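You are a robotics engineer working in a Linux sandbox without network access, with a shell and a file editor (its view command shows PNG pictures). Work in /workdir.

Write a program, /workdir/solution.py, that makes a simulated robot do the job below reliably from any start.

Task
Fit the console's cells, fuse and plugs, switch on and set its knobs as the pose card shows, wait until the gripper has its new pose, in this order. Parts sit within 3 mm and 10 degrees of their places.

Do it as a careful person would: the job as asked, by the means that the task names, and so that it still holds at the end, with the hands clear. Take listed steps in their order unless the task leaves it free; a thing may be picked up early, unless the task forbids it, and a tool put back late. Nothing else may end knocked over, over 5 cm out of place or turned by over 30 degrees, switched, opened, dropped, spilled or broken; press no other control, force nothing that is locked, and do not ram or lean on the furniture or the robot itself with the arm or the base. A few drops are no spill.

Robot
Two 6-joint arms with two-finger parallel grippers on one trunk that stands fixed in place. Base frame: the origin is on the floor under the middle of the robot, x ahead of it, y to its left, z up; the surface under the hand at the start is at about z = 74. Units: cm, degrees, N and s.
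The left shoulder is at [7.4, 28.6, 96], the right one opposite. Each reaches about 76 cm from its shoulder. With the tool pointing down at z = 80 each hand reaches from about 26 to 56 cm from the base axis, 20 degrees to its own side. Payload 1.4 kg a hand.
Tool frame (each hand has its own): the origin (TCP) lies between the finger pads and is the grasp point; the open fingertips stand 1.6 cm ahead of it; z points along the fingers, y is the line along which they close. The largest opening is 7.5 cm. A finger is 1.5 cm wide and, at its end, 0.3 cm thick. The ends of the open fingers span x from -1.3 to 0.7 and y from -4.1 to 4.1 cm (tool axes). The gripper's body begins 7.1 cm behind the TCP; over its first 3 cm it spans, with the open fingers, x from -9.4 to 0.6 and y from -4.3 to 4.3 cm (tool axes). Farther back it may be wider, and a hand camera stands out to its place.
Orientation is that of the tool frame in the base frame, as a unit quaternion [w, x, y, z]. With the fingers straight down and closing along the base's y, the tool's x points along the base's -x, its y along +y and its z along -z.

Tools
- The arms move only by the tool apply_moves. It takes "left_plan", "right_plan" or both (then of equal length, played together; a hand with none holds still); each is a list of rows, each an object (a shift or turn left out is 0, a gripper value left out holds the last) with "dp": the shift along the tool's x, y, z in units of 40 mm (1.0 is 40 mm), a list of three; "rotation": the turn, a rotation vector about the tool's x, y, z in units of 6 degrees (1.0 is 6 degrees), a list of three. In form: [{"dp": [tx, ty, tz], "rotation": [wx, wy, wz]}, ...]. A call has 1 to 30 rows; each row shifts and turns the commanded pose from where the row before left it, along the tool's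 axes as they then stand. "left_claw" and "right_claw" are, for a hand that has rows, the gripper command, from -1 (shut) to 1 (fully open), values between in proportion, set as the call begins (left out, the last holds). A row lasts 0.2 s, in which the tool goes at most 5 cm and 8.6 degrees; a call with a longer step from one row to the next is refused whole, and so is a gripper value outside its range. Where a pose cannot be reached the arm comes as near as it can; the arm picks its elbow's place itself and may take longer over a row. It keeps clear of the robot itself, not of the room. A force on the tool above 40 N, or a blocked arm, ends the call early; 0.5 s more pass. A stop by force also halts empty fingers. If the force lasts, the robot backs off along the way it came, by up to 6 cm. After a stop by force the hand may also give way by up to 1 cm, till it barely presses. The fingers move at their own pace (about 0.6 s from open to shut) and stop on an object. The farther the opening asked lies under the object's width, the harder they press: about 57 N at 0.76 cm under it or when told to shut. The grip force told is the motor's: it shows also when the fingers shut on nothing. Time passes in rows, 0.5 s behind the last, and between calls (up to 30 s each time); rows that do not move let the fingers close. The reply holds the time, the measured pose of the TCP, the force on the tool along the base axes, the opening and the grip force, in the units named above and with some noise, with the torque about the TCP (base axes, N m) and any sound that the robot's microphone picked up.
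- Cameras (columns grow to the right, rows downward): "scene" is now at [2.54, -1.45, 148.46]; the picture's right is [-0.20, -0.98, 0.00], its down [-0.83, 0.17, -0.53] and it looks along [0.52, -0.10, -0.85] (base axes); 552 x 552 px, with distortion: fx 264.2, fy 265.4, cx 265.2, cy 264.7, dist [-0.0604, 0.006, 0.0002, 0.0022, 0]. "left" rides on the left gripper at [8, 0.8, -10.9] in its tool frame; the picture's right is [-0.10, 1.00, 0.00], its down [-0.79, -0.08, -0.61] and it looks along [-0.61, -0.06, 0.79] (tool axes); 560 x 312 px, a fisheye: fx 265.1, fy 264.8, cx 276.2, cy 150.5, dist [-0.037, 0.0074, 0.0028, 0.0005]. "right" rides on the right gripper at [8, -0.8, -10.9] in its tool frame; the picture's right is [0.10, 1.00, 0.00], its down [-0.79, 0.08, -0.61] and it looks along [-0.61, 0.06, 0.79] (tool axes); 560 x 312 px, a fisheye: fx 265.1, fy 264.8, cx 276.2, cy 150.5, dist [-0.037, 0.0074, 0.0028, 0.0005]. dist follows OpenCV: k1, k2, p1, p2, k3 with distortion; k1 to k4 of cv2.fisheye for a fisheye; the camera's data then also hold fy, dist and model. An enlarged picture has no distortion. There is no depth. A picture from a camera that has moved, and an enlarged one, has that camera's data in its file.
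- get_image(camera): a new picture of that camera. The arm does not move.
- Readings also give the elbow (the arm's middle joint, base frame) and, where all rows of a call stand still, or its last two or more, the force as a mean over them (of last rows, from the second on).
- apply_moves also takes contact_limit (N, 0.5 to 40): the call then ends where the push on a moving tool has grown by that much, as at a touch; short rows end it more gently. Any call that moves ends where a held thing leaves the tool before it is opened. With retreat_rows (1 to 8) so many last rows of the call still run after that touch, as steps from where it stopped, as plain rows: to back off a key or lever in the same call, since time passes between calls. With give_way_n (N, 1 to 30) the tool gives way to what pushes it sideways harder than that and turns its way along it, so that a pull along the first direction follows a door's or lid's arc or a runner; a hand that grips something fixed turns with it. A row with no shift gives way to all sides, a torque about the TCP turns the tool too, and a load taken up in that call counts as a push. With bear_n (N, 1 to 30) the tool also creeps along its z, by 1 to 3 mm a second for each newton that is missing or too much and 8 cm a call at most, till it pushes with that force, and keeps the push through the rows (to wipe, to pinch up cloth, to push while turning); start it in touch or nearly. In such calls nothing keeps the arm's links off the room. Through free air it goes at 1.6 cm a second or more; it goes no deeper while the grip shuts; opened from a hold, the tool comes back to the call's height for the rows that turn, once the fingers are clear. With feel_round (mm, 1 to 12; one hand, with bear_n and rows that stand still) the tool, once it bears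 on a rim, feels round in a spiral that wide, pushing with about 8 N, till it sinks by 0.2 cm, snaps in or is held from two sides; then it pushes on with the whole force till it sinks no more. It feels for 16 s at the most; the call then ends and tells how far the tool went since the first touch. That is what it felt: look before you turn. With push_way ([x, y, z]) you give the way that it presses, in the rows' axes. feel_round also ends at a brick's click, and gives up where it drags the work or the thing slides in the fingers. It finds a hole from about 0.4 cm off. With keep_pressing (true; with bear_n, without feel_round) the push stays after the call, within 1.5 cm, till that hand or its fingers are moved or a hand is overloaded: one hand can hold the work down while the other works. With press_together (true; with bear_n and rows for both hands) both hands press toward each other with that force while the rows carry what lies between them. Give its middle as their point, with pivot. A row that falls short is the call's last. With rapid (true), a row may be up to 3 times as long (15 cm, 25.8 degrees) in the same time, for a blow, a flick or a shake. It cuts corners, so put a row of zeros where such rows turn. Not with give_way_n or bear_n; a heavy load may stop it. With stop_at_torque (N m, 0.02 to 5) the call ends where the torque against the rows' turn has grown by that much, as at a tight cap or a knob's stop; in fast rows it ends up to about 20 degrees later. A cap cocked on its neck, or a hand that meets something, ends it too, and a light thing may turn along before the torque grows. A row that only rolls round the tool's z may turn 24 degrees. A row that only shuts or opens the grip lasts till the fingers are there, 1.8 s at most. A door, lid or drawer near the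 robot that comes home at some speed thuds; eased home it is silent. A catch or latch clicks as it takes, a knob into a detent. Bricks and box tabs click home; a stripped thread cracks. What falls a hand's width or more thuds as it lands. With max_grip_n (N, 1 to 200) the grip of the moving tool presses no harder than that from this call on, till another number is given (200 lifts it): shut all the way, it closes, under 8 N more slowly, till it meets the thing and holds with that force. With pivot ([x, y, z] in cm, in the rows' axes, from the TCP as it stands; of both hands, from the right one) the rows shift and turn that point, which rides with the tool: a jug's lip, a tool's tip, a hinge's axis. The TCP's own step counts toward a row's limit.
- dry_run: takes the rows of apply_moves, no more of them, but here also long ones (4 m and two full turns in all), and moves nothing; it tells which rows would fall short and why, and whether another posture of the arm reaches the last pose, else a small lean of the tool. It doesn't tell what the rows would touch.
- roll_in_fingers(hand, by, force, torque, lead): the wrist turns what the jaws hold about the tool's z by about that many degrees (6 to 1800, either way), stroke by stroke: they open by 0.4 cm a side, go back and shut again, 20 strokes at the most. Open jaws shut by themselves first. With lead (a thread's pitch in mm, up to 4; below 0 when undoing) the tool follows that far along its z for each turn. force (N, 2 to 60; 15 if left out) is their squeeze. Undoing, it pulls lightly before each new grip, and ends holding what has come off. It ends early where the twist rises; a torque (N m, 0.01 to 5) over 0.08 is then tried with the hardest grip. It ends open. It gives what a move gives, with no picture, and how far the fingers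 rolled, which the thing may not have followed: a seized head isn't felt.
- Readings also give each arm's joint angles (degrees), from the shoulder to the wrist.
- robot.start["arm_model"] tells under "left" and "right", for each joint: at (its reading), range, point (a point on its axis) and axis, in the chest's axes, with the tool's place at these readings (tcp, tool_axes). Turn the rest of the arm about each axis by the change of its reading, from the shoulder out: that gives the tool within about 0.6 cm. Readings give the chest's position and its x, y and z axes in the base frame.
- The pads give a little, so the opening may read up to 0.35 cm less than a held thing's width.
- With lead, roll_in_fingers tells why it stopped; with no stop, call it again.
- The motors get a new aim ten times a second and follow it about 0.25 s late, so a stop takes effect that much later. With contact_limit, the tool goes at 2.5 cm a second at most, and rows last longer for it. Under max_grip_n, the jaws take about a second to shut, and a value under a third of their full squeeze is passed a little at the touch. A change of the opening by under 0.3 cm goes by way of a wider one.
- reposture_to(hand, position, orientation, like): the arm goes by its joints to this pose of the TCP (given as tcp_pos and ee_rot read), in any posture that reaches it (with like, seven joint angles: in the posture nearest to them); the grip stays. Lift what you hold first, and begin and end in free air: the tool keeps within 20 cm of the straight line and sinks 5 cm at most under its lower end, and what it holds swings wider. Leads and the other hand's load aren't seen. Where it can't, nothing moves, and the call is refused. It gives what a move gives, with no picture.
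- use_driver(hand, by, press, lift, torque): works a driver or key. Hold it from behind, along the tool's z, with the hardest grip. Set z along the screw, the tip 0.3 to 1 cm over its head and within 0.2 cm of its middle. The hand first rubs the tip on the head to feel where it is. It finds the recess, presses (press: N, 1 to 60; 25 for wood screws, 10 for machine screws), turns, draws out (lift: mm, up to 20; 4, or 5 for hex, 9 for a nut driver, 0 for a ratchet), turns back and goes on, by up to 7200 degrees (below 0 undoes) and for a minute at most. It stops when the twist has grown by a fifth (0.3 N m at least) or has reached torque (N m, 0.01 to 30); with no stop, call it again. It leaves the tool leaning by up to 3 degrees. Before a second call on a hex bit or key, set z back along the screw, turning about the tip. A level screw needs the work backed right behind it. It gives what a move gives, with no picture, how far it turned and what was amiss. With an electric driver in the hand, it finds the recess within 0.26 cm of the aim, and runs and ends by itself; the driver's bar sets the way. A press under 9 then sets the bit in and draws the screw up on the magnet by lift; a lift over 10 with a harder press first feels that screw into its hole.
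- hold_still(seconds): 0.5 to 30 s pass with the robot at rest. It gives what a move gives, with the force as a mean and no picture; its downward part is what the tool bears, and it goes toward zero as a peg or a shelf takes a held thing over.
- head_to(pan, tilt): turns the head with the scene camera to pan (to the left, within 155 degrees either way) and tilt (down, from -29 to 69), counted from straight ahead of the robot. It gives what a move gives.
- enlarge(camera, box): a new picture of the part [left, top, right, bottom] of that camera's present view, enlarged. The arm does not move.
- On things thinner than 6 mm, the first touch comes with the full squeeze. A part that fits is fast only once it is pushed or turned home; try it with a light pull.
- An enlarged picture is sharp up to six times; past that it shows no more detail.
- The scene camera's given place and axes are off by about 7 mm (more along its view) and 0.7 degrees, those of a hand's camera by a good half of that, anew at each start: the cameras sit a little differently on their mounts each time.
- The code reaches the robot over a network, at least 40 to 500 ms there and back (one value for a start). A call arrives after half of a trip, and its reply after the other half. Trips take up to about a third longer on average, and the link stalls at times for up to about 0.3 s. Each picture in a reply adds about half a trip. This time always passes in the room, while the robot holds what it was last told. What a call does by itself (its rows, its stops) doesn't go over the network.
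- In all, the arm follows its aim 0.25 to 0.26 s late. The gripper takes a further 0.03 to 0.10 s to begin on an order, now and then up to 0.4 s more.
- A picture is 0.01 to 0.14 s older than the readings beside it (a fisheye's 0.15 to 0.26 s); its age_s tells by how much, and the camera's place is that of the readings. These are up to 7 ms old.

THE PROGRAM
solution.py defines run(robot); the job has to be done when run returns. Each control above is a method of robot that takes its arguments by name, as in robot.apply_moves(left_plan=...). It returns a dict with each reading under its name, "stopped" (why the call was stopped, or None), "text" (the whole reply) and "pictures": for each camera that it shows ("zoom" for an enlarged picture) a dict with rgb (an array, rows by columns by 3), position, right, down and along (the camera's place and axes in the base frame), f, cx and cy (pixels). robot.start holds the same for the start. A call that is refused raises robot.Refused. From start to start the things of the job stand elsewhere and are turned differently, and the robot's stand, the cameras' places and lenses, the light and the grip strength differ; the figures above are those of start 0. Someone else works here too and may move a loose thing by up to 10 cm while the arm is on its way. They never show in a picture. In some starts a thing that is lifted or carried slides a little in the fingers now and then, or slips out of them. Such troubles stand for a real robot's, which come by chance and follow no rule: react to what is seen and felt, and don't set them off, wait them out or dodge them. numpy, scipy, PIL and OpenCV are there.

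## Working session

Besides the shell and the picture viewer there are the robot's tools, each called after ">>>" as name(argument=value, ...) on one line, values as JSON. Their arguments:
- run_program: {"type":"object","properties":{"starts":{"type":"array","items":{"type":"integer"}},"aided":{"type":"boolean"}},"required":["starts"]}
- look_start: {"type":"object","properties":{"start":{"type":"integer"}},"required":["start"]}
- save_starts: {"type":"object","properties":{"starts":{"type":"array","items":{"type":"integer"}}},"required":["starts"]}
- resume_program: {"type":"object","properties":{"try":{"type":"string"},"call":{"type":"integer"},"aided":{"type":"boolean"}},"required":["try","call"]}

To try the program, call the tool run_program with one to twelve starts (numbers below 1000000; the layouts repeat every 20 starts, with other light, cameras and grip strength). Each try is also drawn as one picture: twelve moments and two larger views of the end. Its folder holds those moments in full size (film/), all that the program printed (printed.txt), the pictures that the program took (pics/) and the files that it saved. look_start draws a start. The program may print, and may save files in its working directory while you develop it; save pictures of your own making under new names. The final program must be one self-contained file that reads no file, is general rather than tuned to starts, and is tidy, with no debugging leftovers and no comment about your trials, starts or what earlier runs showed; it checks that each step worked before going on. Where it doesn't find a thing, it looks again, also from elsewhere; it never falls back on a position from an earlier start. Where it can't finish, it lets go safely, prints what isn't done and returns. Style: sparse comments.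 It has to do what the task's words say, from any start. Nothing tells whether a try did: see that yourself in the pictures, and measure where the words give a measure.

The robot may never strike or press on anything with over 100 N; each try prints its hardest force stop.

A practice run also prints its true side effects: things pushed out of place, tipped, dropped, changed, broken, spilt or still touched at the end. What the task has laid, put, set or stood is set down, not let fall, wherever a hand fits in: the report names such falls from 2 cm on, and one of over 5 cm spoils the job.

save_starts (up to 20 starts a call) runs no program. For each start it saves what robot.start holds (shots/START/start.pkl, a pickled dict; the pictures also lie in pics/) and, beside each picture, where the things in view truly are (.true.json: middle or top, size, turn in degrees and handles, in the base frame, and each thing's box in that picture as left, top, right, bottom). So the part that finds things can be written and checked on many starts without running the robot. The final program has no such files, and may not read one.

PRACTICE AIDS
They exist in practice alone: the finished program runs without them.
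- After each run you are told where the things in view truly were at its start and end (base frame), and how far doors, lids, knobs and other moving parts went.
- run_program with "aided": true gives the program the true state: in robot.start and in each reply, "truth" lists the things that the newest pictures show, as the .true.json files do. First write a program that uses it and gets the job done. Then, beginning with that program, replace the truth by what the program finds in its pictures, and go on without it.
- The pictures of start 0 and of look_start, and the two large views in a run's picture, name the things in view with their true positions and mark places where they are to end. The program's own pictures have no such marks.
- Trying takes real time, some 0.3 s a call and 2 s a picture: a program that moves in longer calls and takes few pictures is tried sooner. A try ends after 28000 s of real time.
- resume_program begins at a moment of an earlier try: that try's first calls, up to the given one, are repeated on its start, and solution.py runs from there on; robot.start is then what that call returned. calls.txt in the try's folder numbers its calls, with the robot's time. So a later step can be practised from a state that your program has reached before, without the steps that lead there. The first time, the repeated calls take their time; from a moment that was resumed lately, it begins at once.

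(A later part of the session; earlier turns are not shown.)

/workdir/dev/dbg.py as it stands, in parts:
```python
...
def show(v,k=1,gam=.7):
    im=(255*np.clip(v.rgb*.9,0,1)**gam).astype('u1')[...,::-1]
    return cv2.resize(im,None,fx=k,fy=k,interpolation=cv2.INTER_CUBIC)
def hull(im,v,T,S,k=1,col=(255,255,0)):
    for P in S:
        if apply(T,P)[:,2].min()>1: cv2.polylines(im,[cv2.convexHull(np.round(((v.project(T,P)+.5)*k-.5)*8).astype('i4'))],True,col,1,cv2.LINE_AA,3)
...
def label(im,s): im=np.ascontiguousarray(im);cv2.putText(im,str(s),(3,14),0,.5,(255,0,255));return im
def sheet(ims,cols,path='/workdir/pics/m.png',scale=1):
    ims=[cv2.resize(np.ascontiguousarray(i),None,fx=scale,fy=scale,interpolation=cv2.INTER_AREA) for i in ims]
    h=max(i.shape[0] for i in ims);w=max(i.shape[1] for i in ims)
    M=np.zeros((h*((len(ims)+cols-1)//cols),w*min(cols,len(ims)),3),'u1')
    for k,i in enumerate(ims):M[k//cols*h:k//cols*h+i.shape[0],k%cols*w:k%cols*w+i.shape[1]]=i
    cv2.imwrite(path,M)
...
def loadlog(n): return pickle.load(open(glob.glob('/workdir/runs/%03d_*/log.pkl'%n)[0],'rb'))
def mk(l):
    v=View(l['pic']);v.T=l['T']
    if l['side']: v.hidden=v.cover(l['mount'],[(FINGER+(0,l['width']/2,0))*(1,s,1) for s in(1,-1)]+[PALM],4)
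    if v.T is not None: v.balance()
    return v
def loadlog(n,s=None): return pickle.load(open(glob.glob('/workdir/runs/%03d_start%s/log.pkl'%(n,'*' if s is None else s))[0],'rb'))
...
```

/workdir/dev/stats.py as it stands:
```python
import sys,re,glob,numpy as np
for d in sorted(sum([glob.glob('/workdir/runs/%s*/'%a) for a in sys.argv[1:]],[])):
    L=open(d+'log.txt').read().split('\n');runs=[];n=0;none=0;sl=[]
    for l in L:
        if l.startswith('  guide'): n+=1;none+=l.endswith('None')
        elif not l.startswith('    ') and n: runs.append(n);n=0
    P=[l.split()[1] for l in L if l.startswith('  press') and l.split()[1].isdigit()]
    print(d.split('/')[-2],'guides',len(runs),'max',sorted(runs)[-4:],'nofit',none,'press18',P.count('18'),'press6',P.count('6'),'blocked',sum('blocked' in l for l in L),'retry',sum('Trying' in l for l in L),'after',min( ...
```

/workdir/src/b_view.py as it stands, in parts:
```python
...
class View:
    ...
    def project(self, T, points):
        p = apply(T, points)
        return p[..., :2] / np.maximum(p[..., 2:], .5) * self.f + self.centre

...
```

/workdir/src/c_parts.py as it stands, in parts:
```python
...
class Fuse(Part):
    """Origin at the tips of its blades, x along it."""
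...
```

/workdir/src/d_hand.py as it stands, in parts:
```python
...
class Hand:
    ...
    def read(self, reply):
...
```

>>> run_program(starts=[20,21,22,23,24,25,26,27])

```text
start 20: the program ran to its end; ended at 682 s after 626 calls; force stops 0; side effects: none; picture: runs/019_start20/film.png
truly, at the start (base frame, cm): console cell middle [39.3, -26.6, 76.0], turned -135.0 degrees; console cell middle [36.1, -23.4, 76.0], turned 45.0 degrees; console cell middle [32.9, -20.2, 76.0], turned -135.0 degrees; console cell middle [29.8, -17.0, 76.0], turned -135.0 degrees; red servo plug middle [53.1, -17.3, 76.4], turned -135.0 degrees; yellow servo plug middle [47.2, -23.3, 76.4], turned -135.0 degrees; green servo plug middle [56.1, -14.4, 76.4], turned -135.0 degrees; blue servo plug middle [50.1, -20.3, 76.4], turned -135.0 degrees; trainer arm middle [77.9, 5.5, 77.9], turned 45.0 degrees; console switch middle [38.0, -12.1, 78.7], turned to -12.0 degrees (shut -12.0, open 12.0); claw dial middle [41.9, -8.4, 79.4], turned to 54.0 degrees (shut 0.0, open 270.0); roll dial middle [46.2, -4.2, 79.4], turned to 135.0 degrees (shut 0.0, open 270.0); lift dial middle [50.4, 0.1, 79.4], turned to 0.0 degrees (shut 0.0, open 270.0); blue wiping cloth middle [34.4, -46.8, 75.4], its own corners [[35.5, -63.6, 74.1], [49.1, -50.3, 74.1], [32.1, -31.7, 74.1], [20.5, -42.4, 74.1]], 45% lying open; servo console middle [49.1, -6.0, 77.3], turned -135.0 degrees; pan dial middle [54.7, 4.3, 79.4], turned to 54.0 degrees (shut 0.0, open 270.0)
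truly, at the end (base frame, cm): console cell middle [45.2, -17.6, 79.2], turned -135.0 degrees; console cell middle [42.9, -15.2, 79.2], turned -135.0 degrees; console cell middle [47.7, -10.4, 79.2], turned -135.0 degrees; console cell middle [50.0, -12.8, 79.2], turned -135.0 degrees; console fuse middle [57.9, 1.8, 79.3], turned -135.0 degrees; red servo plug middle [61.0, -0.6, 79.8], turned -135.0 degrees; yellow servo plug middle [58.6, -3.0, 79.8], turned -136.0 degrees; green servo plug middle [56.2, -5.4, 79.8], turned -135.0 degrees; blue servo plug middle [53.8, -7.8, 79.8], turned -135.0 degrees; trainer arm middle [77.9, 5.5, 77.9], turned 45.0 degrees; blue wiping cloth middle [34.4, -46.8, 75.4], its own corners [[35.5, -63.6, 74.1], [49.1, -50.3, 74.1], [32.1, -31.7, 74.1], [20.5, -42.4, 74.1]], 45% lying open; console switch middle [38.0, -12.1, 78.7], turned to 12.0 degrees (shut -12.0, open 12.0); claw dial middle [41.9, -8.4, 79.4], turned to 187.9 degrees (shut 0.0, open 270.0); pan dial middle [54.7, 4.3, 79.4], turned to 160.9 degrees (shut 0.0, open 270.0); lift dial middle [50.4, 0.1, 79.4], turned to 135.5 degrees (shut 0.0, open 270.0); roll dial middle [46.2, -4.1, 79.4], turned to 215.7 degrees (shut 0.0, open 270.0)
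truly, parts that move: console switch turns from -12 (shut) to 12 (open) degrees: -12 at the start, -12 to 12 on the way, 12 at the end; claw dial turns from 0 (shut) to 270 (open) degrees: 54 at the start, 53.8 to 187.9 on the way, 187.9 at the end; roll dial turns from 0 (shut) to 270 (open) degrees: 135 at the start, 135 to 215.7 on the way, 215.7 at the end; lift dial turns from 0 (shut) to 270 (open) degrees: 0 at the start, 0 to 135.5 on the way, 135.5 at the end; pan dial turns from 0 (shut) to 270 (open) degrees: 54 at the start, 54 to 160.9 on the way, 160.9 at the end; trainer turntable turns from -68 (shut) to 68 (open) degrees: 40.5 at the start, 40.5 to 40.5 on the way, 40.5 at the end
Done.

start 21: the program ran to its end; ended at 764 s after 501 calls; force stops 0; side effects: none; picture: runs/019_start21/film.png
truly, at the start (base frame, cm): console cell middle [39.3, -26.6, 76.0], turned -135.0 degrees; console cell middle [36.1, -23.4, 76.0], turned 45.0 degrees; console cell middle [32.9, -20.2, 76.0], turned -135.0 degrees; console cell middle [29.8, -17.0, 76.0], turned -135.0 degrees; red servo plug middle [53.1, -17.3, 76.4], turned -135.0 degrees; yellow servo plug middle [47.2, -23.3, 76.4], turned -135.0 degrees; green servo plug middle [56.1, -14.4, 76.4], turned -135.0 degrees; blue servo plug middle [50.1, -20.3, 76.4], turned -135.0 degrees; trainer arm middle [77.9, 5.5, 77.9], turned 45.0 degrees; console switch middle [38.0, -12.1, 78.7], turned to -12.0 degrees (shut -12.0, open 12.0); claw dial middle [41.9, -8.4, 79.4], turned to 54.0 degrees (shut 0.0, open 270.0); roll dial middle [46.2, -4.2, 79.4], turned to 135.0 degrees (shut 0.0, open 270.0); lift dial middle [50.4, 0.1, 79.4], turned to 0.0 degrees (shut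 0.0, open 270.0); blue wiping cloth middle [34.4, -46.8, 75.4], its own corners [[35.5, -63.6, 74.1], [49.1, -50.3, 74.1], [32.1, -31.7, 74.1], [20.5, -42.4, 74.1]], 45% lying open; servo console middle [49.1, -6.0, 77.3], turned -135.0 degrees; pan dial middle [54.7, 4.3, 79.4], turned to 54.0 degrees (shut 0.0, open 270.0)
truly, at the end (base frame, cm): console cell middle [45.2, -17.6, 79.2], turned -135.0 degrees; console cell middle [42.9, -15.3, 79.2], turned -135.0 degrees; console cell middle [47.7, -10.5, 79.2], turned -135.0 degrees; console cell middle [50.0, -12.8, 79.2], turned -135.0 degrees; console fuse middle [60.6, 10.2, 75.8], turned -134.0 degrees; red servo plug middle [53.1, -17.3, 76.4], turned -135.0 degrees; yellow servo plug middle [47.2, -23.3, 76.4], turned -135.0 degrees; green servo plug middle [56.1, -14.4, 76.4], turned -135.0 degrees; blue servo plug middle [50.1, -20.3, 76.4], turned -135.0 degrees; trainer arm middle [77.9, 5.5, 77.9], turned 45.0 degrees; blue wiping cloth middle [34.4, -46.8, 75.4], its own corners [[35.5, -63.6, 74.1], [49.1, -50.3, 74.1], [32.1, -31.7, 74.1], [20.5, -42.4, 74.1]], 45% lying open; console switch middle [38.0, -12.1, 78.7], turned to -12.0 degrees (shut -12.0, open 12.0); claw dial middle [41.9, -8.4, 79.4], turned to 54.0 degrees (shut 0.0, open 270.0); pan dial middle [54.7, 4.3, 79.4], turned to 54.0 degrees (shut 0.0, open 270.0); lift dial middle [50.4, 0.1, 79.4], turned to 0.0 degrees (shut 0.0, open 270.0); roll dial middle [46.2, -4.2, 79.4], turned to 135.0 degrees (shut 0.0, open 270.0)
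truly, parts that move: console switch turns from -12 (shut) to 12 (open) degrees: -12 at the start, -12 to -12 on the way, -12 at the end; claw dial turns from 0 (shut) to 270 (open) degrees: 54 at the start, 54 to 54 on the way, 54 at the end; roll dial turns from 0 (shut) to 270 (open) degrees: 135 at the start, 135 to 135 on the way, 135 at the end; lift dial turns from 0 (shut) to 270 (open) degrees: 0 at the start, 0 to 0 on the way, 0 at the end; pan dial turns from 0 (shut) to 270 (open) degrees: 54 at the start, 54 to 54 on the way, 54 at the end; trainer turntable turns from -68 (shut) to 68 (open) degrees: 40.5 at the start, 40.5 to 40.5 on the way, 40.5 at the end
Trying again: the fuse does not go in
Trying again: the fuse is not where it was
Trying again: the fuse is not where it was
Trying again: the fuse was not gripped
Trying again: the fuse is not where it was
Stopped: the fuse is not where it was. Not done: fuse, red plug, yellow plug, green plug, blue plug, switch, knobs, waiting for the new pose.

start 22: the program ran to its end; ended at 677 s after 499 calls; force stops 0; side effects: none; picture: runs/019_start22/film.png
truly, at the start (base frame, cm): console cell middle [39.3, -26.6, 76.0], turned -135.0 degrees; console cell middle [36.1, -23.4, 76.0], turned 45.0 degrees; console cell middle [32.9, -20.2, 76.0], turned -135.0 degrees; console cell middle [29.8, -17.0, 76.0], turned -135.0 degrees; console fuse middle [60.1, 10.6, 75.9], turned -135.0 degrees; red servo plug middle [53.1, -17.3, 76.4], turned -135.0 degrees; yellow servo plug middle [47.2, -23.3, 76.4], turned -135.0 degrees; green servo plug middle [56.1, -14.4, 76.4], turned -135.0 degrees; blue servo plug middle [50.1, -20.3, 76.4], turned -135.0 degrees; trainer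 arm middle [77.9, 5.5, 77.9], turned 45.0 degrees; console switch middle [38.0, -12.1, 78.7], turned to -12.0 degrees (shut -12.0, open 12.0); claw dial middle [41.9, -8.4, 79.4], turned to 54.0 degrees (shut 0.0, open 270.0); roll dial middle [46.2, -4.2, 79.4], turned to 135.0 degrees (shut 0.0, open 270.0); lift dial middle [50.4, 0.1, 79.4], turned to 0.0 degrees (shut 0.0, open 270.0); blue wiping cloth middle [34.4, -46.8, 75.4], its own corners [[35.5, -63.6, 74.1], [49.1, -50.3, 74.1], [32.1, -31.7, 74.1], [20.5, -42.4, 74.1]], 45% lying open; servo console middle [49.1, -6.0, 77.3], turned -135.0 degrees
truly, at the end (base frame, cm): console cell middle [45.2, -17.6, 79.2], turned -135.0 degrees; console cell middle [42.8, -15.3, 79.2], turned -135.0 degrees; console cell middle [47.6, -10.5, 79.2], turned -135.0 degrees; console cell middle [50.0, -12.8, 79.2], turned -135.0 degrees; console fuse middle [58.0, 1.9, 79.3], turned -135.0 degrees; red servo plug middle [61.0, -0.7, 79.8], turned -135.0 degrees; yellow servo plug middle [58.6, -3.1, 79.8], turned -136.0 degrees; green servo plug middle [56.2, -5.5, 79.8], turned -136.0 degrees; blue servo plug middle [53.8, -7.9, 79.8], turned -135.0 degrees; trainer arm middle [77.9, 5.5, 77.9], turned 45.0 degrees; blue wiping cloth middle [34.4, -46.8, 75.4], its own corners [[35.5, -63.6, 74.1], [49.1, -50.3, 74.1], [32.1, -31.7, 74.1], [20.5, -42.4, 74.1]], 45% lying open; console switch middle [38.0, -12.1, 78.7], turned to 12.0 degrees (shut -12.0, open 12.0); claw dial middle [41.9, -8.4, 79.4], turned to 54.0 degrees (shut 0.0, open 270.0); pan dial middle [54.6, 4.3, 79.4], turned to 161.1 degrees (shut 0.0, open 270.0); lift dial middle [50.4, 0.1, 79.4], turned to 134.9 degrees (shut 0.0, open 270.0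); roll dial middle [46.2, -4.2, 79.4], turned to 135.0 degrees (shut 0.0, open 270.0)
truly, parts that move: console switch turns from -12 (shut) to 12 (open) degrees: -12 at the start, -12 to 12 on the way, 12 at the end; claw dial turns from 0 (shut) to 270 (open) degrees: 54 at the start, 54 to 54 on the way, 54 at the end; roll dial turns from 0 (shut) to 270 (open) degrees: 135 at the start, 135 to 135 on the way, 135 at the end; lift dial turns from 0 (shut) to 270 (open) degrees: 0 at the start, 0 to 135.1 on the way, 134.9 at the end; pan dial turns from 0 (shut) to 270 (open) degrees: 54 at the start, 54 to 161.1 on the way, 161.1 at the end; trainer turntable turns from -68 (shut) to 68 (open) degrees: 40.5 at the start, 40.5 to 40.5 on the way, 40.5 at the end
solution.py:1206: RuntimeWarning: invalid value encountered in arccos
  TAG[0] = 'knob ' + colour; log('== knob', colour, hand.side, angle, 'lean', round(np.degrees(np.arccos(-grip[2, 2]))))  # DBG
Stopped: cannot convert float NaN to integer. Not done: knobs, waiting for the new pose.

start 23: the program ran to its end; ended at 761 s after 576 calls; force stops 0; side effects: none; picture: runs/019_start23/film.png
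truly, at the start (base frame, cm): console cell middle [39.3, -26.6, 76.0], turned -135.0 degrees; console cell middle [36.1, -23.4, 76.0], turned 45.0 degrees; console cell middle [32.9, -20.2, 76.0], turned -135.0 degrees; console cell middle [29.8, -17.0, 76.0], turned -135.0 degrees; console fuse middle [60.1, 10.6, 75.9], turned -135.0 degrees; red servo plug middle [53.1, -17.3, 76.4], turned -135.0 degrees; yellow servo plug middle [47.2, -23.3, 76.4], turned -135.0 degrees; green servo plug middle [56.1, -14.4, 76.4], turned -135.0 degrees; blue servo plug middle [50.1, -20.3, 76.4], turned -135.0 degrees; trainer arm middle [77.9, 5.5, 77.9], turned 45.0 degrees; console switch middle [38.0, -12.1, 78.7], turned to -12.0 degrees (shut -12.0, open 12.0); claw dial middle [41.9, -8.4, 79.4], turned to 54.0 degrees (shut 0.0, open 270.0); roll dial middle [46.2, -4.2, 79.4], turned to 135.0 degrees (shut 0.0, open 270.0); lift dial middle [50.4, 0.1, 79.4], turned to 0.0 degrees (shut 0.0, open 270.0); servo console middle [49.1, -6.0, 77.3], turned -135.0 degrees; blue wiping cloth middle [34.4, -46.8, 75.4], its own corners [[35.5, -63.6, 74.1], [49.1, -50.3, 74.1], [32.1, -31.7, 74.1], [20.5, -42.4, 74.1]], 45% lying open
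truly, at the end (base frame, cm): console cell middle [45.2, -17.6, 79.2], turned -135.0 degrees; console cell middle [42.8, -15.3, 79.2], turned -135.0 degrees; console cell middle [47.6, -10.5, 79.2], turned -135.0 degrees; console cell middle [50.0, -12.8, 79.2], turned -135.0 degrees; console fuse middle [58.0, 1.9, 79.3], turned -135.0 degrees; red servo plug middle [61.0, -0.7, 79.8], turned -135.0 degrees; yellow servo plug middle [58.6, -3.1, 79.8], turned -135.0 degrees; green servo plug middle [56.2, -5.5, 79.8], turned -135.0 degrees; blue servo plug middle [53.8, -7.9, 79.8], turned -135.0 degrees; trainer arm middle [77.9, 5.5, 77.9], turned 45.0 degrees; blue wiping cloth middle [34.4, -46.8, 75.4], its own corners [[35.5, -63.6, 74.1], [49.1, -50.3, 74.1], [32.1, -31.7, 74.1], [20.5, -42.4, 74.1]], 45% lying open; console switch middle [38.0, -12.1, 78.7], turned to 12.0 degrees (shut -12.0, open 12.0); claw dial middle [41.9, -8.4, 79.4], turned to 188.7 degrees (shut 0.0, open 270.0); pan dial middle [54.7, 4.3, 79.4], turned to 160.8 degrees (shut 0.0, open 270.0); lift dial middle [50.4, 0.1, 79.4], turned to 132.7 degrees (shut 0.0, open 270.0); roll dial middle [46.2, -4.2, 79.4], turned to 216.0 degrees (shut 0.0, open 270.0)
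truly, parts that move: console switch turns from -12 (shut) to 12 (open) degrees: -12 at the start, -12 to 12 on the way, 12 at the end; claw dial turns from 0 (shut) to 270 (open) degrees: 54 at the start, 53.8 to 188.7 on the way, 188.7 at the end; roll dial turns from 0 (shut) to 270 (open) degrees: 135 at the start, 135 to 216 on the way, 216 at the end; lift dial turns from 0 (shut) to 270 (open) degrees: 0 at the start, 0 to 132.9 on the way, 132.7 at the end; pan dial turns from 0 (shut) to 270 (open) degrees: 54 at the start, 54 to 160.8 on the way, 160.8 at the end
Done.

start 24: the program ran to its end; ended at 617 s after 598 calls; force stops 1, the hardest at 40 N; side effects: none; picture: runs/019_start24/film.png
truly, at the start (base frame, cm): console cell middle [39.3, -26.6, 76.0], turned -135.0 degrees; console cell middle [36.1, -23.4, 76.0], turned 45.0 degrees; console cell middle [32.9, -20.2, 76.0], turned -135.0 degrees; console cell middle [29.8, -17.0, 76.0], turned -135.0 degrees; console fuse middle [60.1, 10.6, 75.9], turned -135.0 degrees; red servo plug middle [53.1, -17.3, 76.4], turned -135.0 degrees; yellow servo plug middle [47.2, -23.3, 76.4], turned -135.0 degrees; green servo plug middle [56.1, -14.4, 76.4], turned -135.0 degrees; blue servo plug middle [50.1, -20.3, 76.4], turned -135.0 degrees; trainer arm middle [77.9, 5.5, 77.9], turned 45.0 degrees; console switch middle [38.0, -12.1, 78.7], turned to -12.0 degrees (shut -12.0, open 12.0); claw dial middle [41.9, -8.4, 79.4], turned to 54.0 degrees (shut 0.0, open 270.0); roll dial middle [46.2, -4.2, 79.4], turned to 135.0 degrees (shut 0.0, open 270.0); blue wiping cloth middle [34.4, -46.8, 75.4], its own corners [[35.5, -63.6, 74.1], [49.1, -50.3, 74.1], [32.1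, -31.7, 74.1], [20.5, -42.4, 74.1]], 45% lying open; lift dial middle [50.4, 0.1, 79.4], turned to 0.0 degrees (shut 0.0, open 270.0); servo console middle [49.1, -6.0, 77.3], turned -135.0 degrees
truly, at the end (base frame, cm): console cell middle [45.2, -17.6, 79.2], turned -135.0 degrees; console cell middle [42.8, -15.3, 79.2], turned -135.0 degrees; console cell middle [47.6, -10.5, 79.2], turned -135.0 degrees; console cell middle [50.0, -12.8, 79.2], turned -135.0 degrees; console fuse middle [58.0, 1.8, 79.3], turned -135.0 degrees; red servo plug middle [61.0, -0.7, 79.8], turned -135.0 degrees; yellow servo plug middle [46.4, -24.7, 76.4], turned 56.0 degrees; green servo plug middle [56.1, -14.4, 76.4], turned -135.0 degrees; blue servo plug middle [50.1, -20.3, 76.4], turned -135.0 degrees; trainer arm middle [77.9, 5.5, 77.9], turned 45.0 degrees; blue wiping cloth middle [34.4, -46.8, 75.4], its own corners [[35.5, -63.6, 74.1], [49.1, -50.3, 74.1], [32.1, -31.7, 74.1], [20.5, -42.4, 74.1]], 45% lying open; console switch middle [37.9, -12.1, 78.7], turned to -12.0 degrees (shut -12.0, open 12.0); claw dial middle [41.9, -8.4, 79.4], turned to 54.0 degrees (shut 0.0, open 270.0); pan dial middle [54.7, 4.3, 79.4], turned to 54.0 degrees (shut 0.0, open 270.0); lift dial middle [50.4, 0.1, 79.4], turned to 0.0 degrees (shut 0.0, open 270.0); lift servo lead middle [60.6, -17.2, 76.2]
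truly, parts that move: console switch turns from -12 (shut) to 12 (open) degrees: -12 at the start, -12 to -12 on the way, -12 at the end; claw dial turns from 0 (shut) to 270 (open) degrees: 54 at the start, 54 to 54 on the way, 54 at the end; roll dial turns from 0 (shut) to 270 (open) degrees: 135 at the start, 135 to 135 on the way, 135 at the end; lift dial turns from 0 (shut) to 270 (open) degrees: 0 at the start, 0 to 0 on the way, 0 at the end; pan dial turns from 0 (shut) to 270 (open) degrees: 54 at the start, 54 to 54 on the way, 54 at the end; trainer turntable turns from -68 (shut) to 68 (open) degrees: 40.5 at the start, 40.5 to 40.5 on the way, 40.5 at the end
Trying again: the right hand does not come to its place
Trying again: the right hand does not come to its place
Trying again: the yellow plug does not go in
Trying again: the yellow plug is not where it was
Trying again: the yellow plug is not where it was
Stopped: the yellow plug is not where it was. Not done: yellow plug, green plug, blue plug, switch, knobs, waiting for the new pose.

start 25: the program ran to its end; ended at 478 s after 367 calls; force stops 0; side effects: none; picture: runs/019_start25/film.png
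truly, at the start (base frame, cm): console cell middle [39.3, -26.6, 76.0], turned -135.0 degrees; console cell middle [36.1, -23.4, 76.0], turned 45.0 degrees; console cell middle [32.9, -20.2, 76.0], turned -135.0 degrees; console cell middle [29.8, -17.0, 76.0], turned -135.0 degrees; console fuse middle [60.1, 10.6, 75.9], turned -135.0 degrees; red servo plug middle [53.1, -17.3, 76.4], turned -135.0 degrees; yellow servo plug middle [47.2, -23.3, 76.4], turned -135.0 degrees; green servo plug middle [56.1, -14.4, 76.4], turned -135.0 degrees; blue servo plug middle [50.1, -20.3, 76.4], turned -135.0 degrees; trainer arm middle [77.9, 5.5, 77.9], turned 45.0 degrees; claw dial middle [41.9, -8.4, 79.4], turned to 54.0 degrees (shut 0.0, open 270.0); console switch middle [38.0, -12.1, 78.7], turned to -12.0 degrees (shut -12.0, open 12.0); roll dial middle [46.2, -4.2, 79.4], turned to 135.0 degrees (shut 0.0, open 270.0); lift dial middle [50.4, 0.1, 79.4], turned to 0.0 degrees (shut 0.0, open 270.0); blue wiping cloth middle [34.4, -46.8, 75.4], its own corners [[35.5, -63.6, 74.1], [49.1, -50.3, 74.1], [32.1, -31.7, 74.1], [20.5, -42.4, 74.1]], 45% lying open; servo console middle [49.1, -6.0, 77.3], turned -135.0 degrees
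truly, at the end (base frame, cm): console cell middle [45.2, -17.6, 79.2], turned -135.0 degrees; console cell middle [42.8, -15.3, 79.2], turned -135.0 degrees; console cell middle [47.7, -10.5, 79.2], turned -135.0 degrees; console cell middle [50.0, -12.8, 79.2], turned -135.0 degrees; console fuse middle [60.1, 10.7, 75.8], turned -131.0 degrees; red servo plug middle [53.1, -17.3, 76.4], turned -135.0 degrees; yellow servo plug middle [47.2, -23.3, 76.4], turned -135.0 degrees; green servo plug middle [56.1, -14.4, 76.4], turned -135.0 degrees; blue servo plug middle [50.1, -20.3, 76.4], turned -135.0 degrees; trainer arm middle [77.9, 5.5, 77.9], turned 45.0 degrees; blue wiping cloth middle [34.4, -46.8, 75.4], its own corners [[35.5, -63.6, 74.1], [49.1, -50.3, 74.1], [32.1, -31.7, 74.1], [20.5, -42.4, 74.1]], 45% lying open; console switch middle [38.0, -12.1, 78.7], turned to -12.0 degrees (shut -12.0, open 12.0); claw dial middle [41.9, -8.4, 79.4], turned to 54.0 degrees (shut 0.0, open 270.0); pan dial middle [54.7, 4.3, 79.4], turned to 54.0 degrees (shut 0.0, open 270.0); lift dial middle [50.4, 0.1, 79.4], turned to 0.0 degrees (shut 0.0, open 270.0); roll dial middle [46.2, -4.2, 79.4], turned to 135.0 degrees (shut 0.0, open 270.0)
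truly, parts that move: claw dial turns from 0 (shut) to 270 (open) degrees: 54 at the start, 54 to 54 on the way, 54 at the end; console switch turns from -12 (shut) to 12 (open) degrees: -12 at the start, -12 to -12 on the way, -12 at the end; roll dial turns from 0 (shut) to 270 (open) degrees: 135 at the start, 135 to 135 on the way, 135 at the end; lift dial turns from 0 (shut) to 270 (open) degrees: 0 at the start, 0 to 0 on the way, 0 at the end; pan dial turns from 0 (shut) to 270 (open) degrees: 54 at the start, 54 to 54 on the way, 54 at the end; trainer turntable turns from -68 (shut) to 68 (open) degrees: 40.5 at the start, 40.5 to 40.5 on the way, 40.5 at the end
Trying again: the left hand does not come to its place
Trying again: no fuse is in sight
Trying again: the fuse is not where it was
Trying again: the fuse is not where it was
Trying again: the fuse was not gripped
Stopped: the fuse was not gripped. Not done: fuse, red plug, yellow plug, green plug, blue plug, switch, knobs, waiting for the new pose.

start 26: the program ran to its end; ended at 788 s after 568 calls; force stops 0; side effects: none; picture: runs/019_start26/film.png
truly, at the start (base frame, cm): console cell middle [39.3, -26.6, 76.0], turned -135.0 degrees; console cell middle [36.1, -23.4, 76.0], turned 45.0 degrees; console cell middle [32.9, -20.2, 76.0], turned -135.0 degrees; console cell middle [29.8, -17.0, 76.0], turned -135.0 degrees; console fuse middle [60.1, 10.6, 75.9], turned -135.0 degrees; red servo plug middle [53.1, -17.3, 76.4], turned -135.0 degrees; yellow servo plug middle [47.2, -23.3, 76.4], turned -135.0 degrees; green servo plug middle [56.1, -14.4, 76.4], turned -135.0 degrees; blue servo plug middle [50.1, -20.3, 76.4], turned -135.0 degrees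; trainer arm middle [77.9, 5.5, 77.9], turned 45.0 degrees; claw dial middle [41.9, -8.4, 79.4], turned to 54.0 degrees (shut 0.0, open 270.0); console switch middle [38.0, -12.1, 78.7], turned to -12.0 degrees (shut -12.0, open 12.0); roll dial middle [46.2, -4.2, 79.4], turned to 135.0 degrees (shut 0.0, open 270.0); lift dial middle [50.4, 0.1, 79.4], turned to 0.0 degrees (shut 0.0, open 270.0); blue wiping cloth middle [34.4, -46.8, 75.4], its own corners [[35.5, -63.6, 74.1], [49.1, -50.3, 74.1], [32.1, -31.7, 74.1], [20.5, -42.4, 74.1]], 45% lying open; servo console middle [49.1, -6.0, 77.3], turned -135.0 degrees
truly, at the end (base frame, cm): console cell middle [45.2, -17.6, 79.2], turned -135.0 degrees; console cell middle [42.9, -15.3, 79.2], turned -135.0 degrees; console cell middle [47.7, -10.5, 79.2], turned -135.0 degrees; console cell middle [50.0, -12.8, 79.2], turned -135.0 degrees; console fuse middle [58.0, 1.9, 79.3], turned -135.0 degrees; red servo plug middle [61.0, -0.6, 79.8], turned -135.0 degrees; yellow servo plug middle [58.6, -3.0, 79.8], turned -135.0 degrees; green servo plug middle [56.2, -5.4, 79.8], turned -135.0 degrees; blue servo plug middle [53.8, -7.8, 79.8], turned -135.0 degrees; trainer arm middle [77.9, 5.5, 77.9], turned 45.0 degrees; blue wiping cloth middle [34.4, -46.8, 75.4], its own corners [[35.5, -63.6, 74.1], [49.1, -50.3, 74.1], [32.1, -31.7, 74.1], [20.5, -42.4, 74.1]], 45% lying open; console switch middle [38.0, -12.1, 78.7], turned to 12.0 degrees (shut -12.0, open 12.0); claw dial middle [41.9, -8.4, 79.4], turned to 54.0 degrees (shut 0.0, open 270.0); pan dial middle [54.7, 4.3, 79.4], turned to 160.9 degrees (shut 0.0, open 270.0); lift dial middle [50.4, 0.1, 79.4], turned to 134.2 degrees (shut 0.0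, open 270.0); roll dial middle [46.2, -4.2, 79.4], turned to 214.7 degrees (shut 0.0, open 270.0)
truly, parts that move: claw dial turns from 0 (shut) to 270 (open) degrees: 54 at the start, 54 to 54 on the way, 54 at the end; console switch turns from -12 (shut) to 12 (open) degrees: -12 at the start, -12 to 12 on the way, 12 at the end; roll dial turns from 0 (shut) to 270 (open) degrees: 135 at the start, 135 to 214.7 on the way, 214.7 at the end; lift dial turns from 0 (shut) to 270 (open) degrees: 0 at the start, 0 to 134.3 on the way, 134.2 at the end; pan dial turns from 0 (shut) to 270 (open) degrees: 54 at the start, 54 to 160.9 on the way, 160.9 at the end; trainer turntable turns from -68 (shut) to 68 (open) degrees: 40.5 at the start, 40.5 to 40.5 on the way, 40.5 at the end
solution.py:1206: RuntimeWarning: invalid value encountered in arccos
  TAG[0] = 'knob ' + colour; log('== knob', colour, hand.side, angle, 'lean', round(np.degrees(np.arccos(-grip[2, 2]))))  # DBG
Stopped: cannot convert float NaN to integer. Not done: knobs, waiting for the new pose.

start 27: the program ran to its end; ended at 693 s after 600 calls; force stops 0; side effects: none; picture: runs/019_start27/film.png
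truly, at the start (base frame, cm): console cell middle [39.3, -26.6, 76.0], turned -135.0 degrees; console cell middle [36.1, -23.4, 76.0], turned 45.0 degrees; console cell middle [32.9, -20.2, 76.0], turned -135.0 degrees; console cell middle [29.8, -17.0, 76.0], turned -135.0 degrees; red servo plug middle [53.1, -17.3, 76.4], turned -135.0 degrees; yellow servo plug middle [47.2, -23.3, 76.4], turned -135.0 degrees; green servo plug middle [56.1, -14.4, 76.4], turned -135.0 degrees; blue servo plug middle [50.1, -20.3, 76.4], turned -135.0 degrees; trainer arm middle [77.9, 5.5, 77.9], turned 45.0 degrees; console switch middle [38.0, -12.1, 78.7], turned to -12.0 degrees (shut -12.0, open 12.0); claw dial middle [41.9, -8.4, 79.4], turned to 54.0 degrees (shut 0.0, open 270.0); roll dial middle [46.2, -4.2, 79.4], turned to 135.0 degrees (shut 0.0, open 270.0); blue wiping cloth middle [34.4, -46.8, 75.4], its own corners [[35.5, -63.6, 74.1], [49.1, -50.3, 74.1], [32.1, -31.7, 74.1], [20.5, -42.4, 74.1]], 45% lying open; servo console middle [49.1, -6.0, 77.3], turned -135.0 degrees; lift dial middle [50.4, 0.1, 79.4], turned to 0.0 degrees (shut 0.0, open 270.0); pan dial middle [54.7, 4.3, 79.4], turned to 54.0 degrees (shut 0.0, open 270.0)
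truly, at the end (base frame, cm): console cell middle [45.2, -17.6, 79.2], turned -135.0 degrees; console cell middle [42.8, -15.3, 79.3], turned -135.0 degrees; console cell middle [47.7, -10.5, 79.2], turned -135.0 degrees; console cell middle [50.0, -12.8, 79.2], turned -135.0 degrees; console fuse middle [58.0, 1.9, 79.3], turned -135.0 degrees; red servo plug middle [61.0, -0.7, 79.8], turned -135.0 degrees; yellow servo plug middle [58.6, -3.1, 79.8], turned -135.0 degrees; green servo plug middle [56.2, -5.5, 79.8], turned -135.0 degrees; blue servo plug middle [53.8, -7.9, 79.8], turned -135.0 degrees; trainer arm middle [77.9, 5.5, 77.9], turned 45.0 degrees; blue wiping cloth middle [34.4, -46.8, 75.4], its own corners [[35.5, -63.6, 74.1], [49.1, -50.3, 74.1], [32.1, -31.7, 74.1], [20.5, -42.4, 74.1]], 45% lying open; console switch middle [38.0, -12.1, 78.7], turned to 12.0 degrees (shut -12.0, open 12.0); claw dial middle [41.9, -8.4, 79.4], turned to 189.5 degrees (shut 0.0, open 270.0); pan dial middle [54.7, 4.3, 79.4], turned to 160.4 degrees (shut 0.0, open 270.0); lift dial middle [50.4, 0.1, 79.4], turned to 136.1 degrees (shut 0.0, open 270.0); roll dial middle [46.2, -4.2, 79.4], turned to 214.9 degrees (shut 0.0, open 270.0)
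truly, parts that move: console switch turns from -12 (shut) to 12 (open) degrees: -12 at the start, -12 to 12 on the way, 12 at the end; claw dial turns from 0 (shut) to 270 (open) degrees: 54 at the start, 54 to 189.5 on the way, 189.5 at the end; roll dial turns from 0 (shut) to 270 (open) degrees: 135 at the start, 135 to 214.9 on the way, 214.9 at the end; lift dial turns from 0 (shut) to 270 (open) degrees: 0 at the start, 0 to 136.1 on the way, 136.1 at the end; pan dial turns from 0 (shut) to 270 (open) degrees: 54 at the start, 54 to 160.5 on the way, 160.4 at the end; trainer turntable turns from -68 (shut) to 68 (open) degrees: 40.5 at the start, 40.5 to 40.5 on the way, 40.5 at the end
Done.
```

```bash
cd /workdir
sed -i 's/round(np.degrees(np.arccos(-grip\[2, 2\])))/round(np.degrees(np.arccos(min(1, -grip[2, 2]))))/' src/e_job.py; python3 dev/stats.py 019; f=runs/019_start21/log.txt; n=$(grep -n "== take fuse" $f | head -1 | cut -d: -f1); m=$(grep -n "Trying" $f | head -1 | cut -d: -f1); sed -n "${n},${m}p" $f | grep -v "nudge\|odd" | cut -c1-130 | head -120
```

```text
019_start20 guides 30 max [6, 7, 8, 8] nofit 4 press18 3 press6 11 blocked 2 retry 0 after 9
019_start21 guides 19 max [7, 7, 7, 8] nofit 3 press18 6 press6 10 blocked 4 retry 5 after 9
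019_start22 guides 25 max [4, 5, 6, 7] nofit 3 press18 2 press6 9 blocked 0 retry 0 after 9
019_start23 guides 27 max [9, 10, 10, 16] nofit 6 press18 0 press6 9 blocked 0 retry 0 after 9
019_start24 guides 27 max [9, 10, 13, 16] nofit 4 press18 1 press6 12 blocked 0 retry 5 after 9
019_start25 guides 15 max [5, 5, 5, 16] nofit 4 press18 0 press6 4 blocked 0 retry 5 after 9
019_start26 guides 27 max [7, 7, 8, 8] nofit 4 press18 1 press6 9 blocked 1 retry 0 after 9
019_start27 guides 29 max [6, 7, 7, 9] nofit 0 press18 3 press6 10 blocked 1 retry 0 after 9
== take fuse left lean 30
    recheck fuse 88 99 88 99 [-0.   -0.    0.    0.09  0.07  0.01]
  guide [ 0.28 -0.11 -2.8 ] [-0.07 -0.46  0.03] (153, 0.94)
    recheck fuse 94 101 94 101 [-0.    0.04 -0.02  0.1   0.1  -0.15]
  guide [ 0.17  0.01 -1.6 ] [-0.44 -0.54  0.05] (134, 0.96)
    recheck fuse 96 103 96 103 [ 0.    0.05 -0.02  0.23 -0.03 -0.61]
  guide [-0.02  0.2  -0.55] [ 0.29 -0.17  0.22] (119, 0.91)
    recheck fuse 89 107 88 107 [-0.   -0.    0.    0.17  0.24  0.45]
  guide [ 0.1  -0.29 -0.35] [-0.94 -0.77  0.2 ] (118, 0.87)
    recheck fuse 86 106 84 106 [-0.   -0.02  0.01  0.1   0.01  0.45]
  guide [-0.14  0.1   0.18] [-0.29 -0.35  0.18] (116, 0.88)
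held off [-0.26  0.15 -0.14  0.2   0.44 -0.27] width 1.85
    recheck fuse 83 106 72 94 [-0.01  1.62 -0.78  3.11  1.37 -0.61]
    recheck fuse 68 106 96 102 [-0.06 -1.05  0.58 -0.76  1.61 -0.18]
  guide [ 0.05  0.91 -2.36] [ 0.75 -1.56  0.2 ] (206, 0.85)
    recheck fuse 90 102 95 101 [ 0.03  0.22 -0.12  0.05 -0.35 -0.7 ]
  guide [ 0.16  0.12 -1.04] [-0.2  -0.59 -0.08] (188, 0.84)
    recheck fuse 51 102 57 110 [ 0.07  0.28 -0.97 -0.63 -0.42 -0.09]
  guide [ 0.12 -0.2  -0.58] [-0.38 -0.27  0.13] (178, 0.82)
    recheck fuse 56 102 56 108 [ 0.08  0.28 -0.68 -0.23 -1.44 -1.48]
  guide [ 0.11 -0.19 -0.24] [-0.44 -0.25  0.09] (163, 0.79)
    recheck fuse 70 102 58 111 [ 0.12  0.44 -0.26  0.8  -3.85 -1.4 ]
  guide [0.01 0.09 0.28] [ 0.08 -0.01  0.09] (159, 0.78)
    recheck fuse 71 102 60 106 [-0.    0.07 -0.34  0.13  0.27  0.11]
  guide [ 0.07 -0.1   0.13] [-0.34 -0.16  0.08] (157, 0.79)
  down [ 0.02 -0.03 -0.51 -0.3  -0.07  0.07] [-0.49  0.35  0.5 ]
  down [ 0.06 -0.18 -0.43 -0.68 -0.17  0.11] [-0.49  2.19  0.4 ]
  down [ 0.08 -0.23 -0.33 -1.06 -0.3   0.07] [-0.35  2.48  2.6 ]
  press 6 [ 0.04 -0.16 -0.27 -0.92 -0.2   0.06] [ 0.24 -1.12  5.53]
  press 12 [ 0.02 -0.15 -0.25 -0.89 -0.11  0.12] [-0.14 -0.63 12.02]
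  press 18 [ 0.01 -0.18 -0.27 -0.72  0.25  0.07] [ 0.02 -0.53 18.28]
    recheck fuse 97 102 86 104 [ 0.07  0.86 -0.41  3.89 -0.48 -0.79]
  guide [-0.31  1.1  -0.13] [ 1.94  0.85 -0.  ] (185, 0.77)
    recheck fuse 96 102 96 106 [ 0.1   0.54 -0.28  1.4  -2.44 -1.49]
  guide [ 0.18 -0.39 -1.22] [-1.22 -0.19  0.05] (188, 0.82)
    recheck fuse 50 102 53 108 [ 0.08  0.27 -0.71 -0.29 -1.09 -1.48]
  guide [ 0.01  0.   -0.35] [-0.41  0.1   0.1 ] (165, 0.79)
    recheck fuse 80 102 78 98 [ 0.06  0.07 -0.03 -0.44 -2.21 -1.25]
  guide [-0.05  0.17  0.21] [-0.23  0.18  0.04] (161, 0.79)
    recheck fuse 48 102 60 109 [ 0.04  0.3  -0.75 -0.43  0.26  0.47]
  guide [ 0.04 -0.18 -0.33] [-0.89 -0.12  0.06] (167, 0.8)
    recheck fuse 80 102 78 101 [ 0.01 -0.21  0.1  -1.01 -1.5  -1.18]
  guide [-0.06  0.16  0.27] [-0.07  0.24  0.08] (160, 0.78)
    recheck fuse 68 102 62 107 [-0.05 -0.02 -0.27  0.91  1.47  0.54]
  guide [-0.05  0.1  -0.12] [-0.07  0.21  0.07] (164, 0.8)
  down [-0.04  0.07 -0.52 -0.33  0.16  0.06] [-0.56  0.99  1.5 ]
  down [-0.02 -0.06 -0.44 -0.64  0.04  0.06] [-0.5  -0.49  0.4 ]
  down [ 0.   -0.12 -0.36 -0.51  0.07  0.09] [-0.64 -1.06  1.7 ]
  press 6 [ 0.02 -0.15 -0.28 -0.57  0.1   0.06] [ 0.08 -1.24  8.47]
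  press 12 [ 0.02 -0.28 -0.24 -0.85  0.15  0.07] [-0.18 -0.57 14.99]
   >> call 286 apply_moves stopped in row 7 (left hand): the arm was blocked; the commanded pose is now the measured one ['stopped
  press 18 [ 0.15 -0.81 -0.35 -2.21 -0.07  0.19] [ 0.19 -1.18 19.58]
    recheck fuse 89 102 84 101 [ 0.07  0.36 -0.18  0.27 -1.4  -0.87]
  guide [-0.32  1.42 -0.37] [ 2.36  0.49 -0.14] (194, 0.8)
    recheck fuse 97 102 95 99 [-0.02  0.48 -0.37 -0.36  4.1   0.84]
  guide [ 0.19 -0.35 -2.63] [-0.85 -0.45 -0.03] (217, 0.86)
    recheck fuse 73 102 88 100 [ 0.06  1.8  -0.86  9.65  1.29 -0.83]
  guide [-0.24  0.27 -0.71] [0.86 0.09 0.17] (175, 0.83)
    recheck fuse 74 102 66 96 [ 0.1  -0.57 -0.1  -0.04 -2.71 -1.8 ]
  guide [-0.17  0.15 -0.25] [ 0.61 -0.16  0.16] (170, 0.81)
    recheck fuse 64 102 60 109 [ 0.11  0.44 -0.24  1.07 -3.41 -1.46]
  guide [-0.12  0.11  0.31] [ 0.33 -0.2   0.09] (159, 0.78)
    recheck fuse 59 102 56 109 [ 0.08  0.33 -0.71 -0.28 -1.38 -1.48]
  guide [ 0.01 -0.05 -0.29] [ 0.1  -0.37  0.05] (165, 0.8)
    recheck fuse 74 102 57 108 [ 0.07  0.35 -0.67 -0.32 -0.67 -0.39]
  guide [ 0.07  0.03 -0.19] [ 0.25 -0.24 -0.  ] (164, 0.8)
  down [ 0.13 -0.16 -0.98 -0.19 -0.39  0.03] [-0.21  1.2  -0.7 ]
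  down [ 0.06 -0.03 -0.37 -0.02 -0.27  0.06] [-0.84  2.69  0.  ]
  down [ 0.06 -0.06 -0.32 -0.09 -0.31  0.06] [ 0.14 -1.13  1.9 ]
  press 6 [ 0.08 -0.28 -0.28 -0.28 -0.36  0.07] [ 0.17 -0.73  7.18]
  press 12 [ 0.08 -0.4  -0.27 -0.36 -0.3   0.07] [ 0.66 -2.7  13.53]
   >> call 316 apply_moves stopped in row 7 (left hand): the arm was blocked; the commanded pose is now the measured one ['stopped
  press 18 [ 0.19 -0.96 -0.37 -1.8  -0.7   0.11] [ 0.89 -1.84 20.21]
    recheck fuse 65 102 59 109 [ 0.04  0.4  -0.94 -0.6   0.58  0.69]
  guide [-0.42  1.06 -1.5 ] [1.98 0.22 0.03] (202, 0.8)
    recheck fuse 94 102 87 105 [ 0.09  0.65 -0.35  2.23 -1.41 -0.73]
  guide [ 0.33 -1.03 -1.99] [-1.37 -0.78 -0.02] (189, 0.83)
    recheck fuse 73 102 71 106 [ 0.   -0.14 -0.29 -1.08 -0.53  1.17]
  guide [ 0.01 -0.05 -0.22] [ 0.13 -0.24 -0.  ] (162, 0.79)
    recheck fuse 61 102 64 106 [ 0.1   0.54 -0.3   0.85 -2.14 -0.55]
  guide [-0.05  0.18  0.4 ] [ 0.29 -0.17 -0.01] (164, 0.79)
    recheck fuse 60 102 68 96 [ 0.1  -0.69 -0.05 -0.15 -2.78 -1.78]
  guide [ 0.   -0.01 -0.33] [ 0.08 -0.32 -0.01] (167, 0.8)
    recheck fuse 64 102 62 107 [ 0.07  0.35 -0.18  1.15 -2.2  -0.53]
  guide [-0.04  0.17  0.25] [ 0.27 -0.22 -0.05] (163, 0.79)
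    recheck fuse 72 102 50 108 [ 0.08  0.34 -0.67 -0.34 -0.89  0.08]
  guide [-0.    0.03 -0.09] [ 0.02 -0.34 -0.02] (164, 0.79)
  down [ 0.03 -0.06 -0.7  -0.31 -0.37 -0.03] [-1.34  2.48  0.2 ]
  down [ 0.08 -0.21 -0.61 -0.67 -0.51 -0.01] [-0.21  1.91  1.3 ]
  down [ 0.09 -0.22 -0.33 -0.81 -0.54 -0.06] [-0.35  1.34  1.2 ]
  press 6 [ 0.08 -0.04 -0.26 -0.75 -0.5   0.01] [-0.68  1.22  5.58]
  press 12 [ 0.06 -0.02 -0.22 -0.69 -0.33 -0.03] [ 0.18 -1.1  11.55]
  press 18 [ 0.05 -0.06 -0.21 -0.85 -0.26  0.05] [-0.44  0.17 17.94]
    recheck fuse 95 102 94 102 [ 0.09  0.33 -0.16  0.34 -2.34 -1.63]
  guide [ 0.01  0.15 -1.84] [ 0.05 -0.13  0.11] (199, 0.85)
    recheck fuse 97 102 83 92 [ 0.07 -0.8   0.4  -0.15 -2.5  -1.95]
  guide [ 0.05  0.01 -1.25] [-0.27 -0.22  0.17] (190, 0.82)
    recheck fuse 50 102 53 109 [ 0.1   0.36 -0.85 -0.53 -1.36 -1.36]
  guide [-0.12  0.06 -0.41] [-0.16 -0.23  0.33] (174, 0.81)
    recheck fuse 49 102 51 109 [ 0.09  0.36 -0.93 -0.57 -1.2  -1.08]
  guide [-0.06 -0.12 -0.35] [-0.57 -0.43  0.35] (169, 0.8)
    recheck fuse 57 102 58 108 [ 0.08  0.35 -0.66 -0.29 -0.98 -1.07]
  guide [-0.02  0.02 -0.11] [-0.39 -0.31  0.32] (165, 0.8)
  down [ 0.06 -0.12 -1.07 -0.44 -0.35  0.28] [ 1.54 -4.11  0.1 ]
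  down [ 0.04 -0.04 -0.47 -0.4  -0.28  0.28] [0.07 0.64 0.  ]
  down [ 0.08 -0.15 -0.32 -0.92 -0.44  0.29] [ 0.28 -0.28  2.1 ]
  press 6 [ 0.09 -0.36 -0.28 -0.8  -0.49  0.24] [-0.29  0.84  5.64]
  press 12 [ 0.09 -0.4  -0.29 -0.52 -0.3   0.31] [ 0.44 -1.24 11.05]
   >> call 372 apply_moves stopped in row 7 (left hand): the arm was blocked; the commanded pose is now the measured one ['stopped
  press 18 [ 0.2  -0.84 -0.36 -1.66 -0.54  0.42] [ 0.05 -1.22 17.26]
    recheck fuse 98 102 89 108 [ 0.11  0.82 -0.38  4.29 -1.95 -0.91]
  guide [-0.43  1.1  -0.5 ] [2.09 0.42 0.2 ] (196, 0.78)
    recheck fuse 94 102 91 108 [ 0.1   0.79 -0.38  3.88 -1.9  -0.96]
  guide [ 0.19 -0.73 -1.91] [-0.88 -0.5   0.2 ] (192, 0.83)
    recheck fuse 69 102 60 110 [ 0.12  0.45 -0.26  0.69 -3.6  -1.01]
  guide [-0.1   0.22 -0.04] [0.76 0.08 0.18] (171, 0.81)
    recheck fuse 70 102 57 101 [ 0.06  0.39 -0.27 -0.06 -0.18 -0.36]
  guide [-0.06  0.29  0.38] [ 0.64 -0.18  0.08] (163, 0.79)
    recheck fuse 72 102 48 107 [ 0.06  0.29 -0.63 -0.3  -0.63  0.09]
  guide [ 0.02  0.11 -0.21] [ 0.35 -0.27  0.09] (167, 0.8)
```

```bash
cd /workdir && python3 - <<'E'
exec(open('/workdir/dev/dbg.py').read())
L=loadlog(19,21)
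k=[i for i,l in enumerate(L) if l['part']=='fuse'][0]
def crop(l,i):
    v=mk(l);T=l['mount']@L[k]['held'];c=v.project(T,(0,0,1.1)).astype(int)
    im=show(v,3)
    hull(im,v,T,Fuse(T).solids,3,(255,0,255))
    if l['part']: hull(im,v,l['mount']@l['held'],Fuse(T).solids,3,(0,255,0))
    im=im[max(0,(c[1]-65)*3):(c[1]+55)*3,(c[0]-62)*3:(c[0]+62)*3]
    return label(im,'%d %s w%.2f'%(i,l['tag'],l['width']))
sheet([crop(L[i],i) for i in range(k-1,k+11)],4)
E
```

```text
(no output)
```

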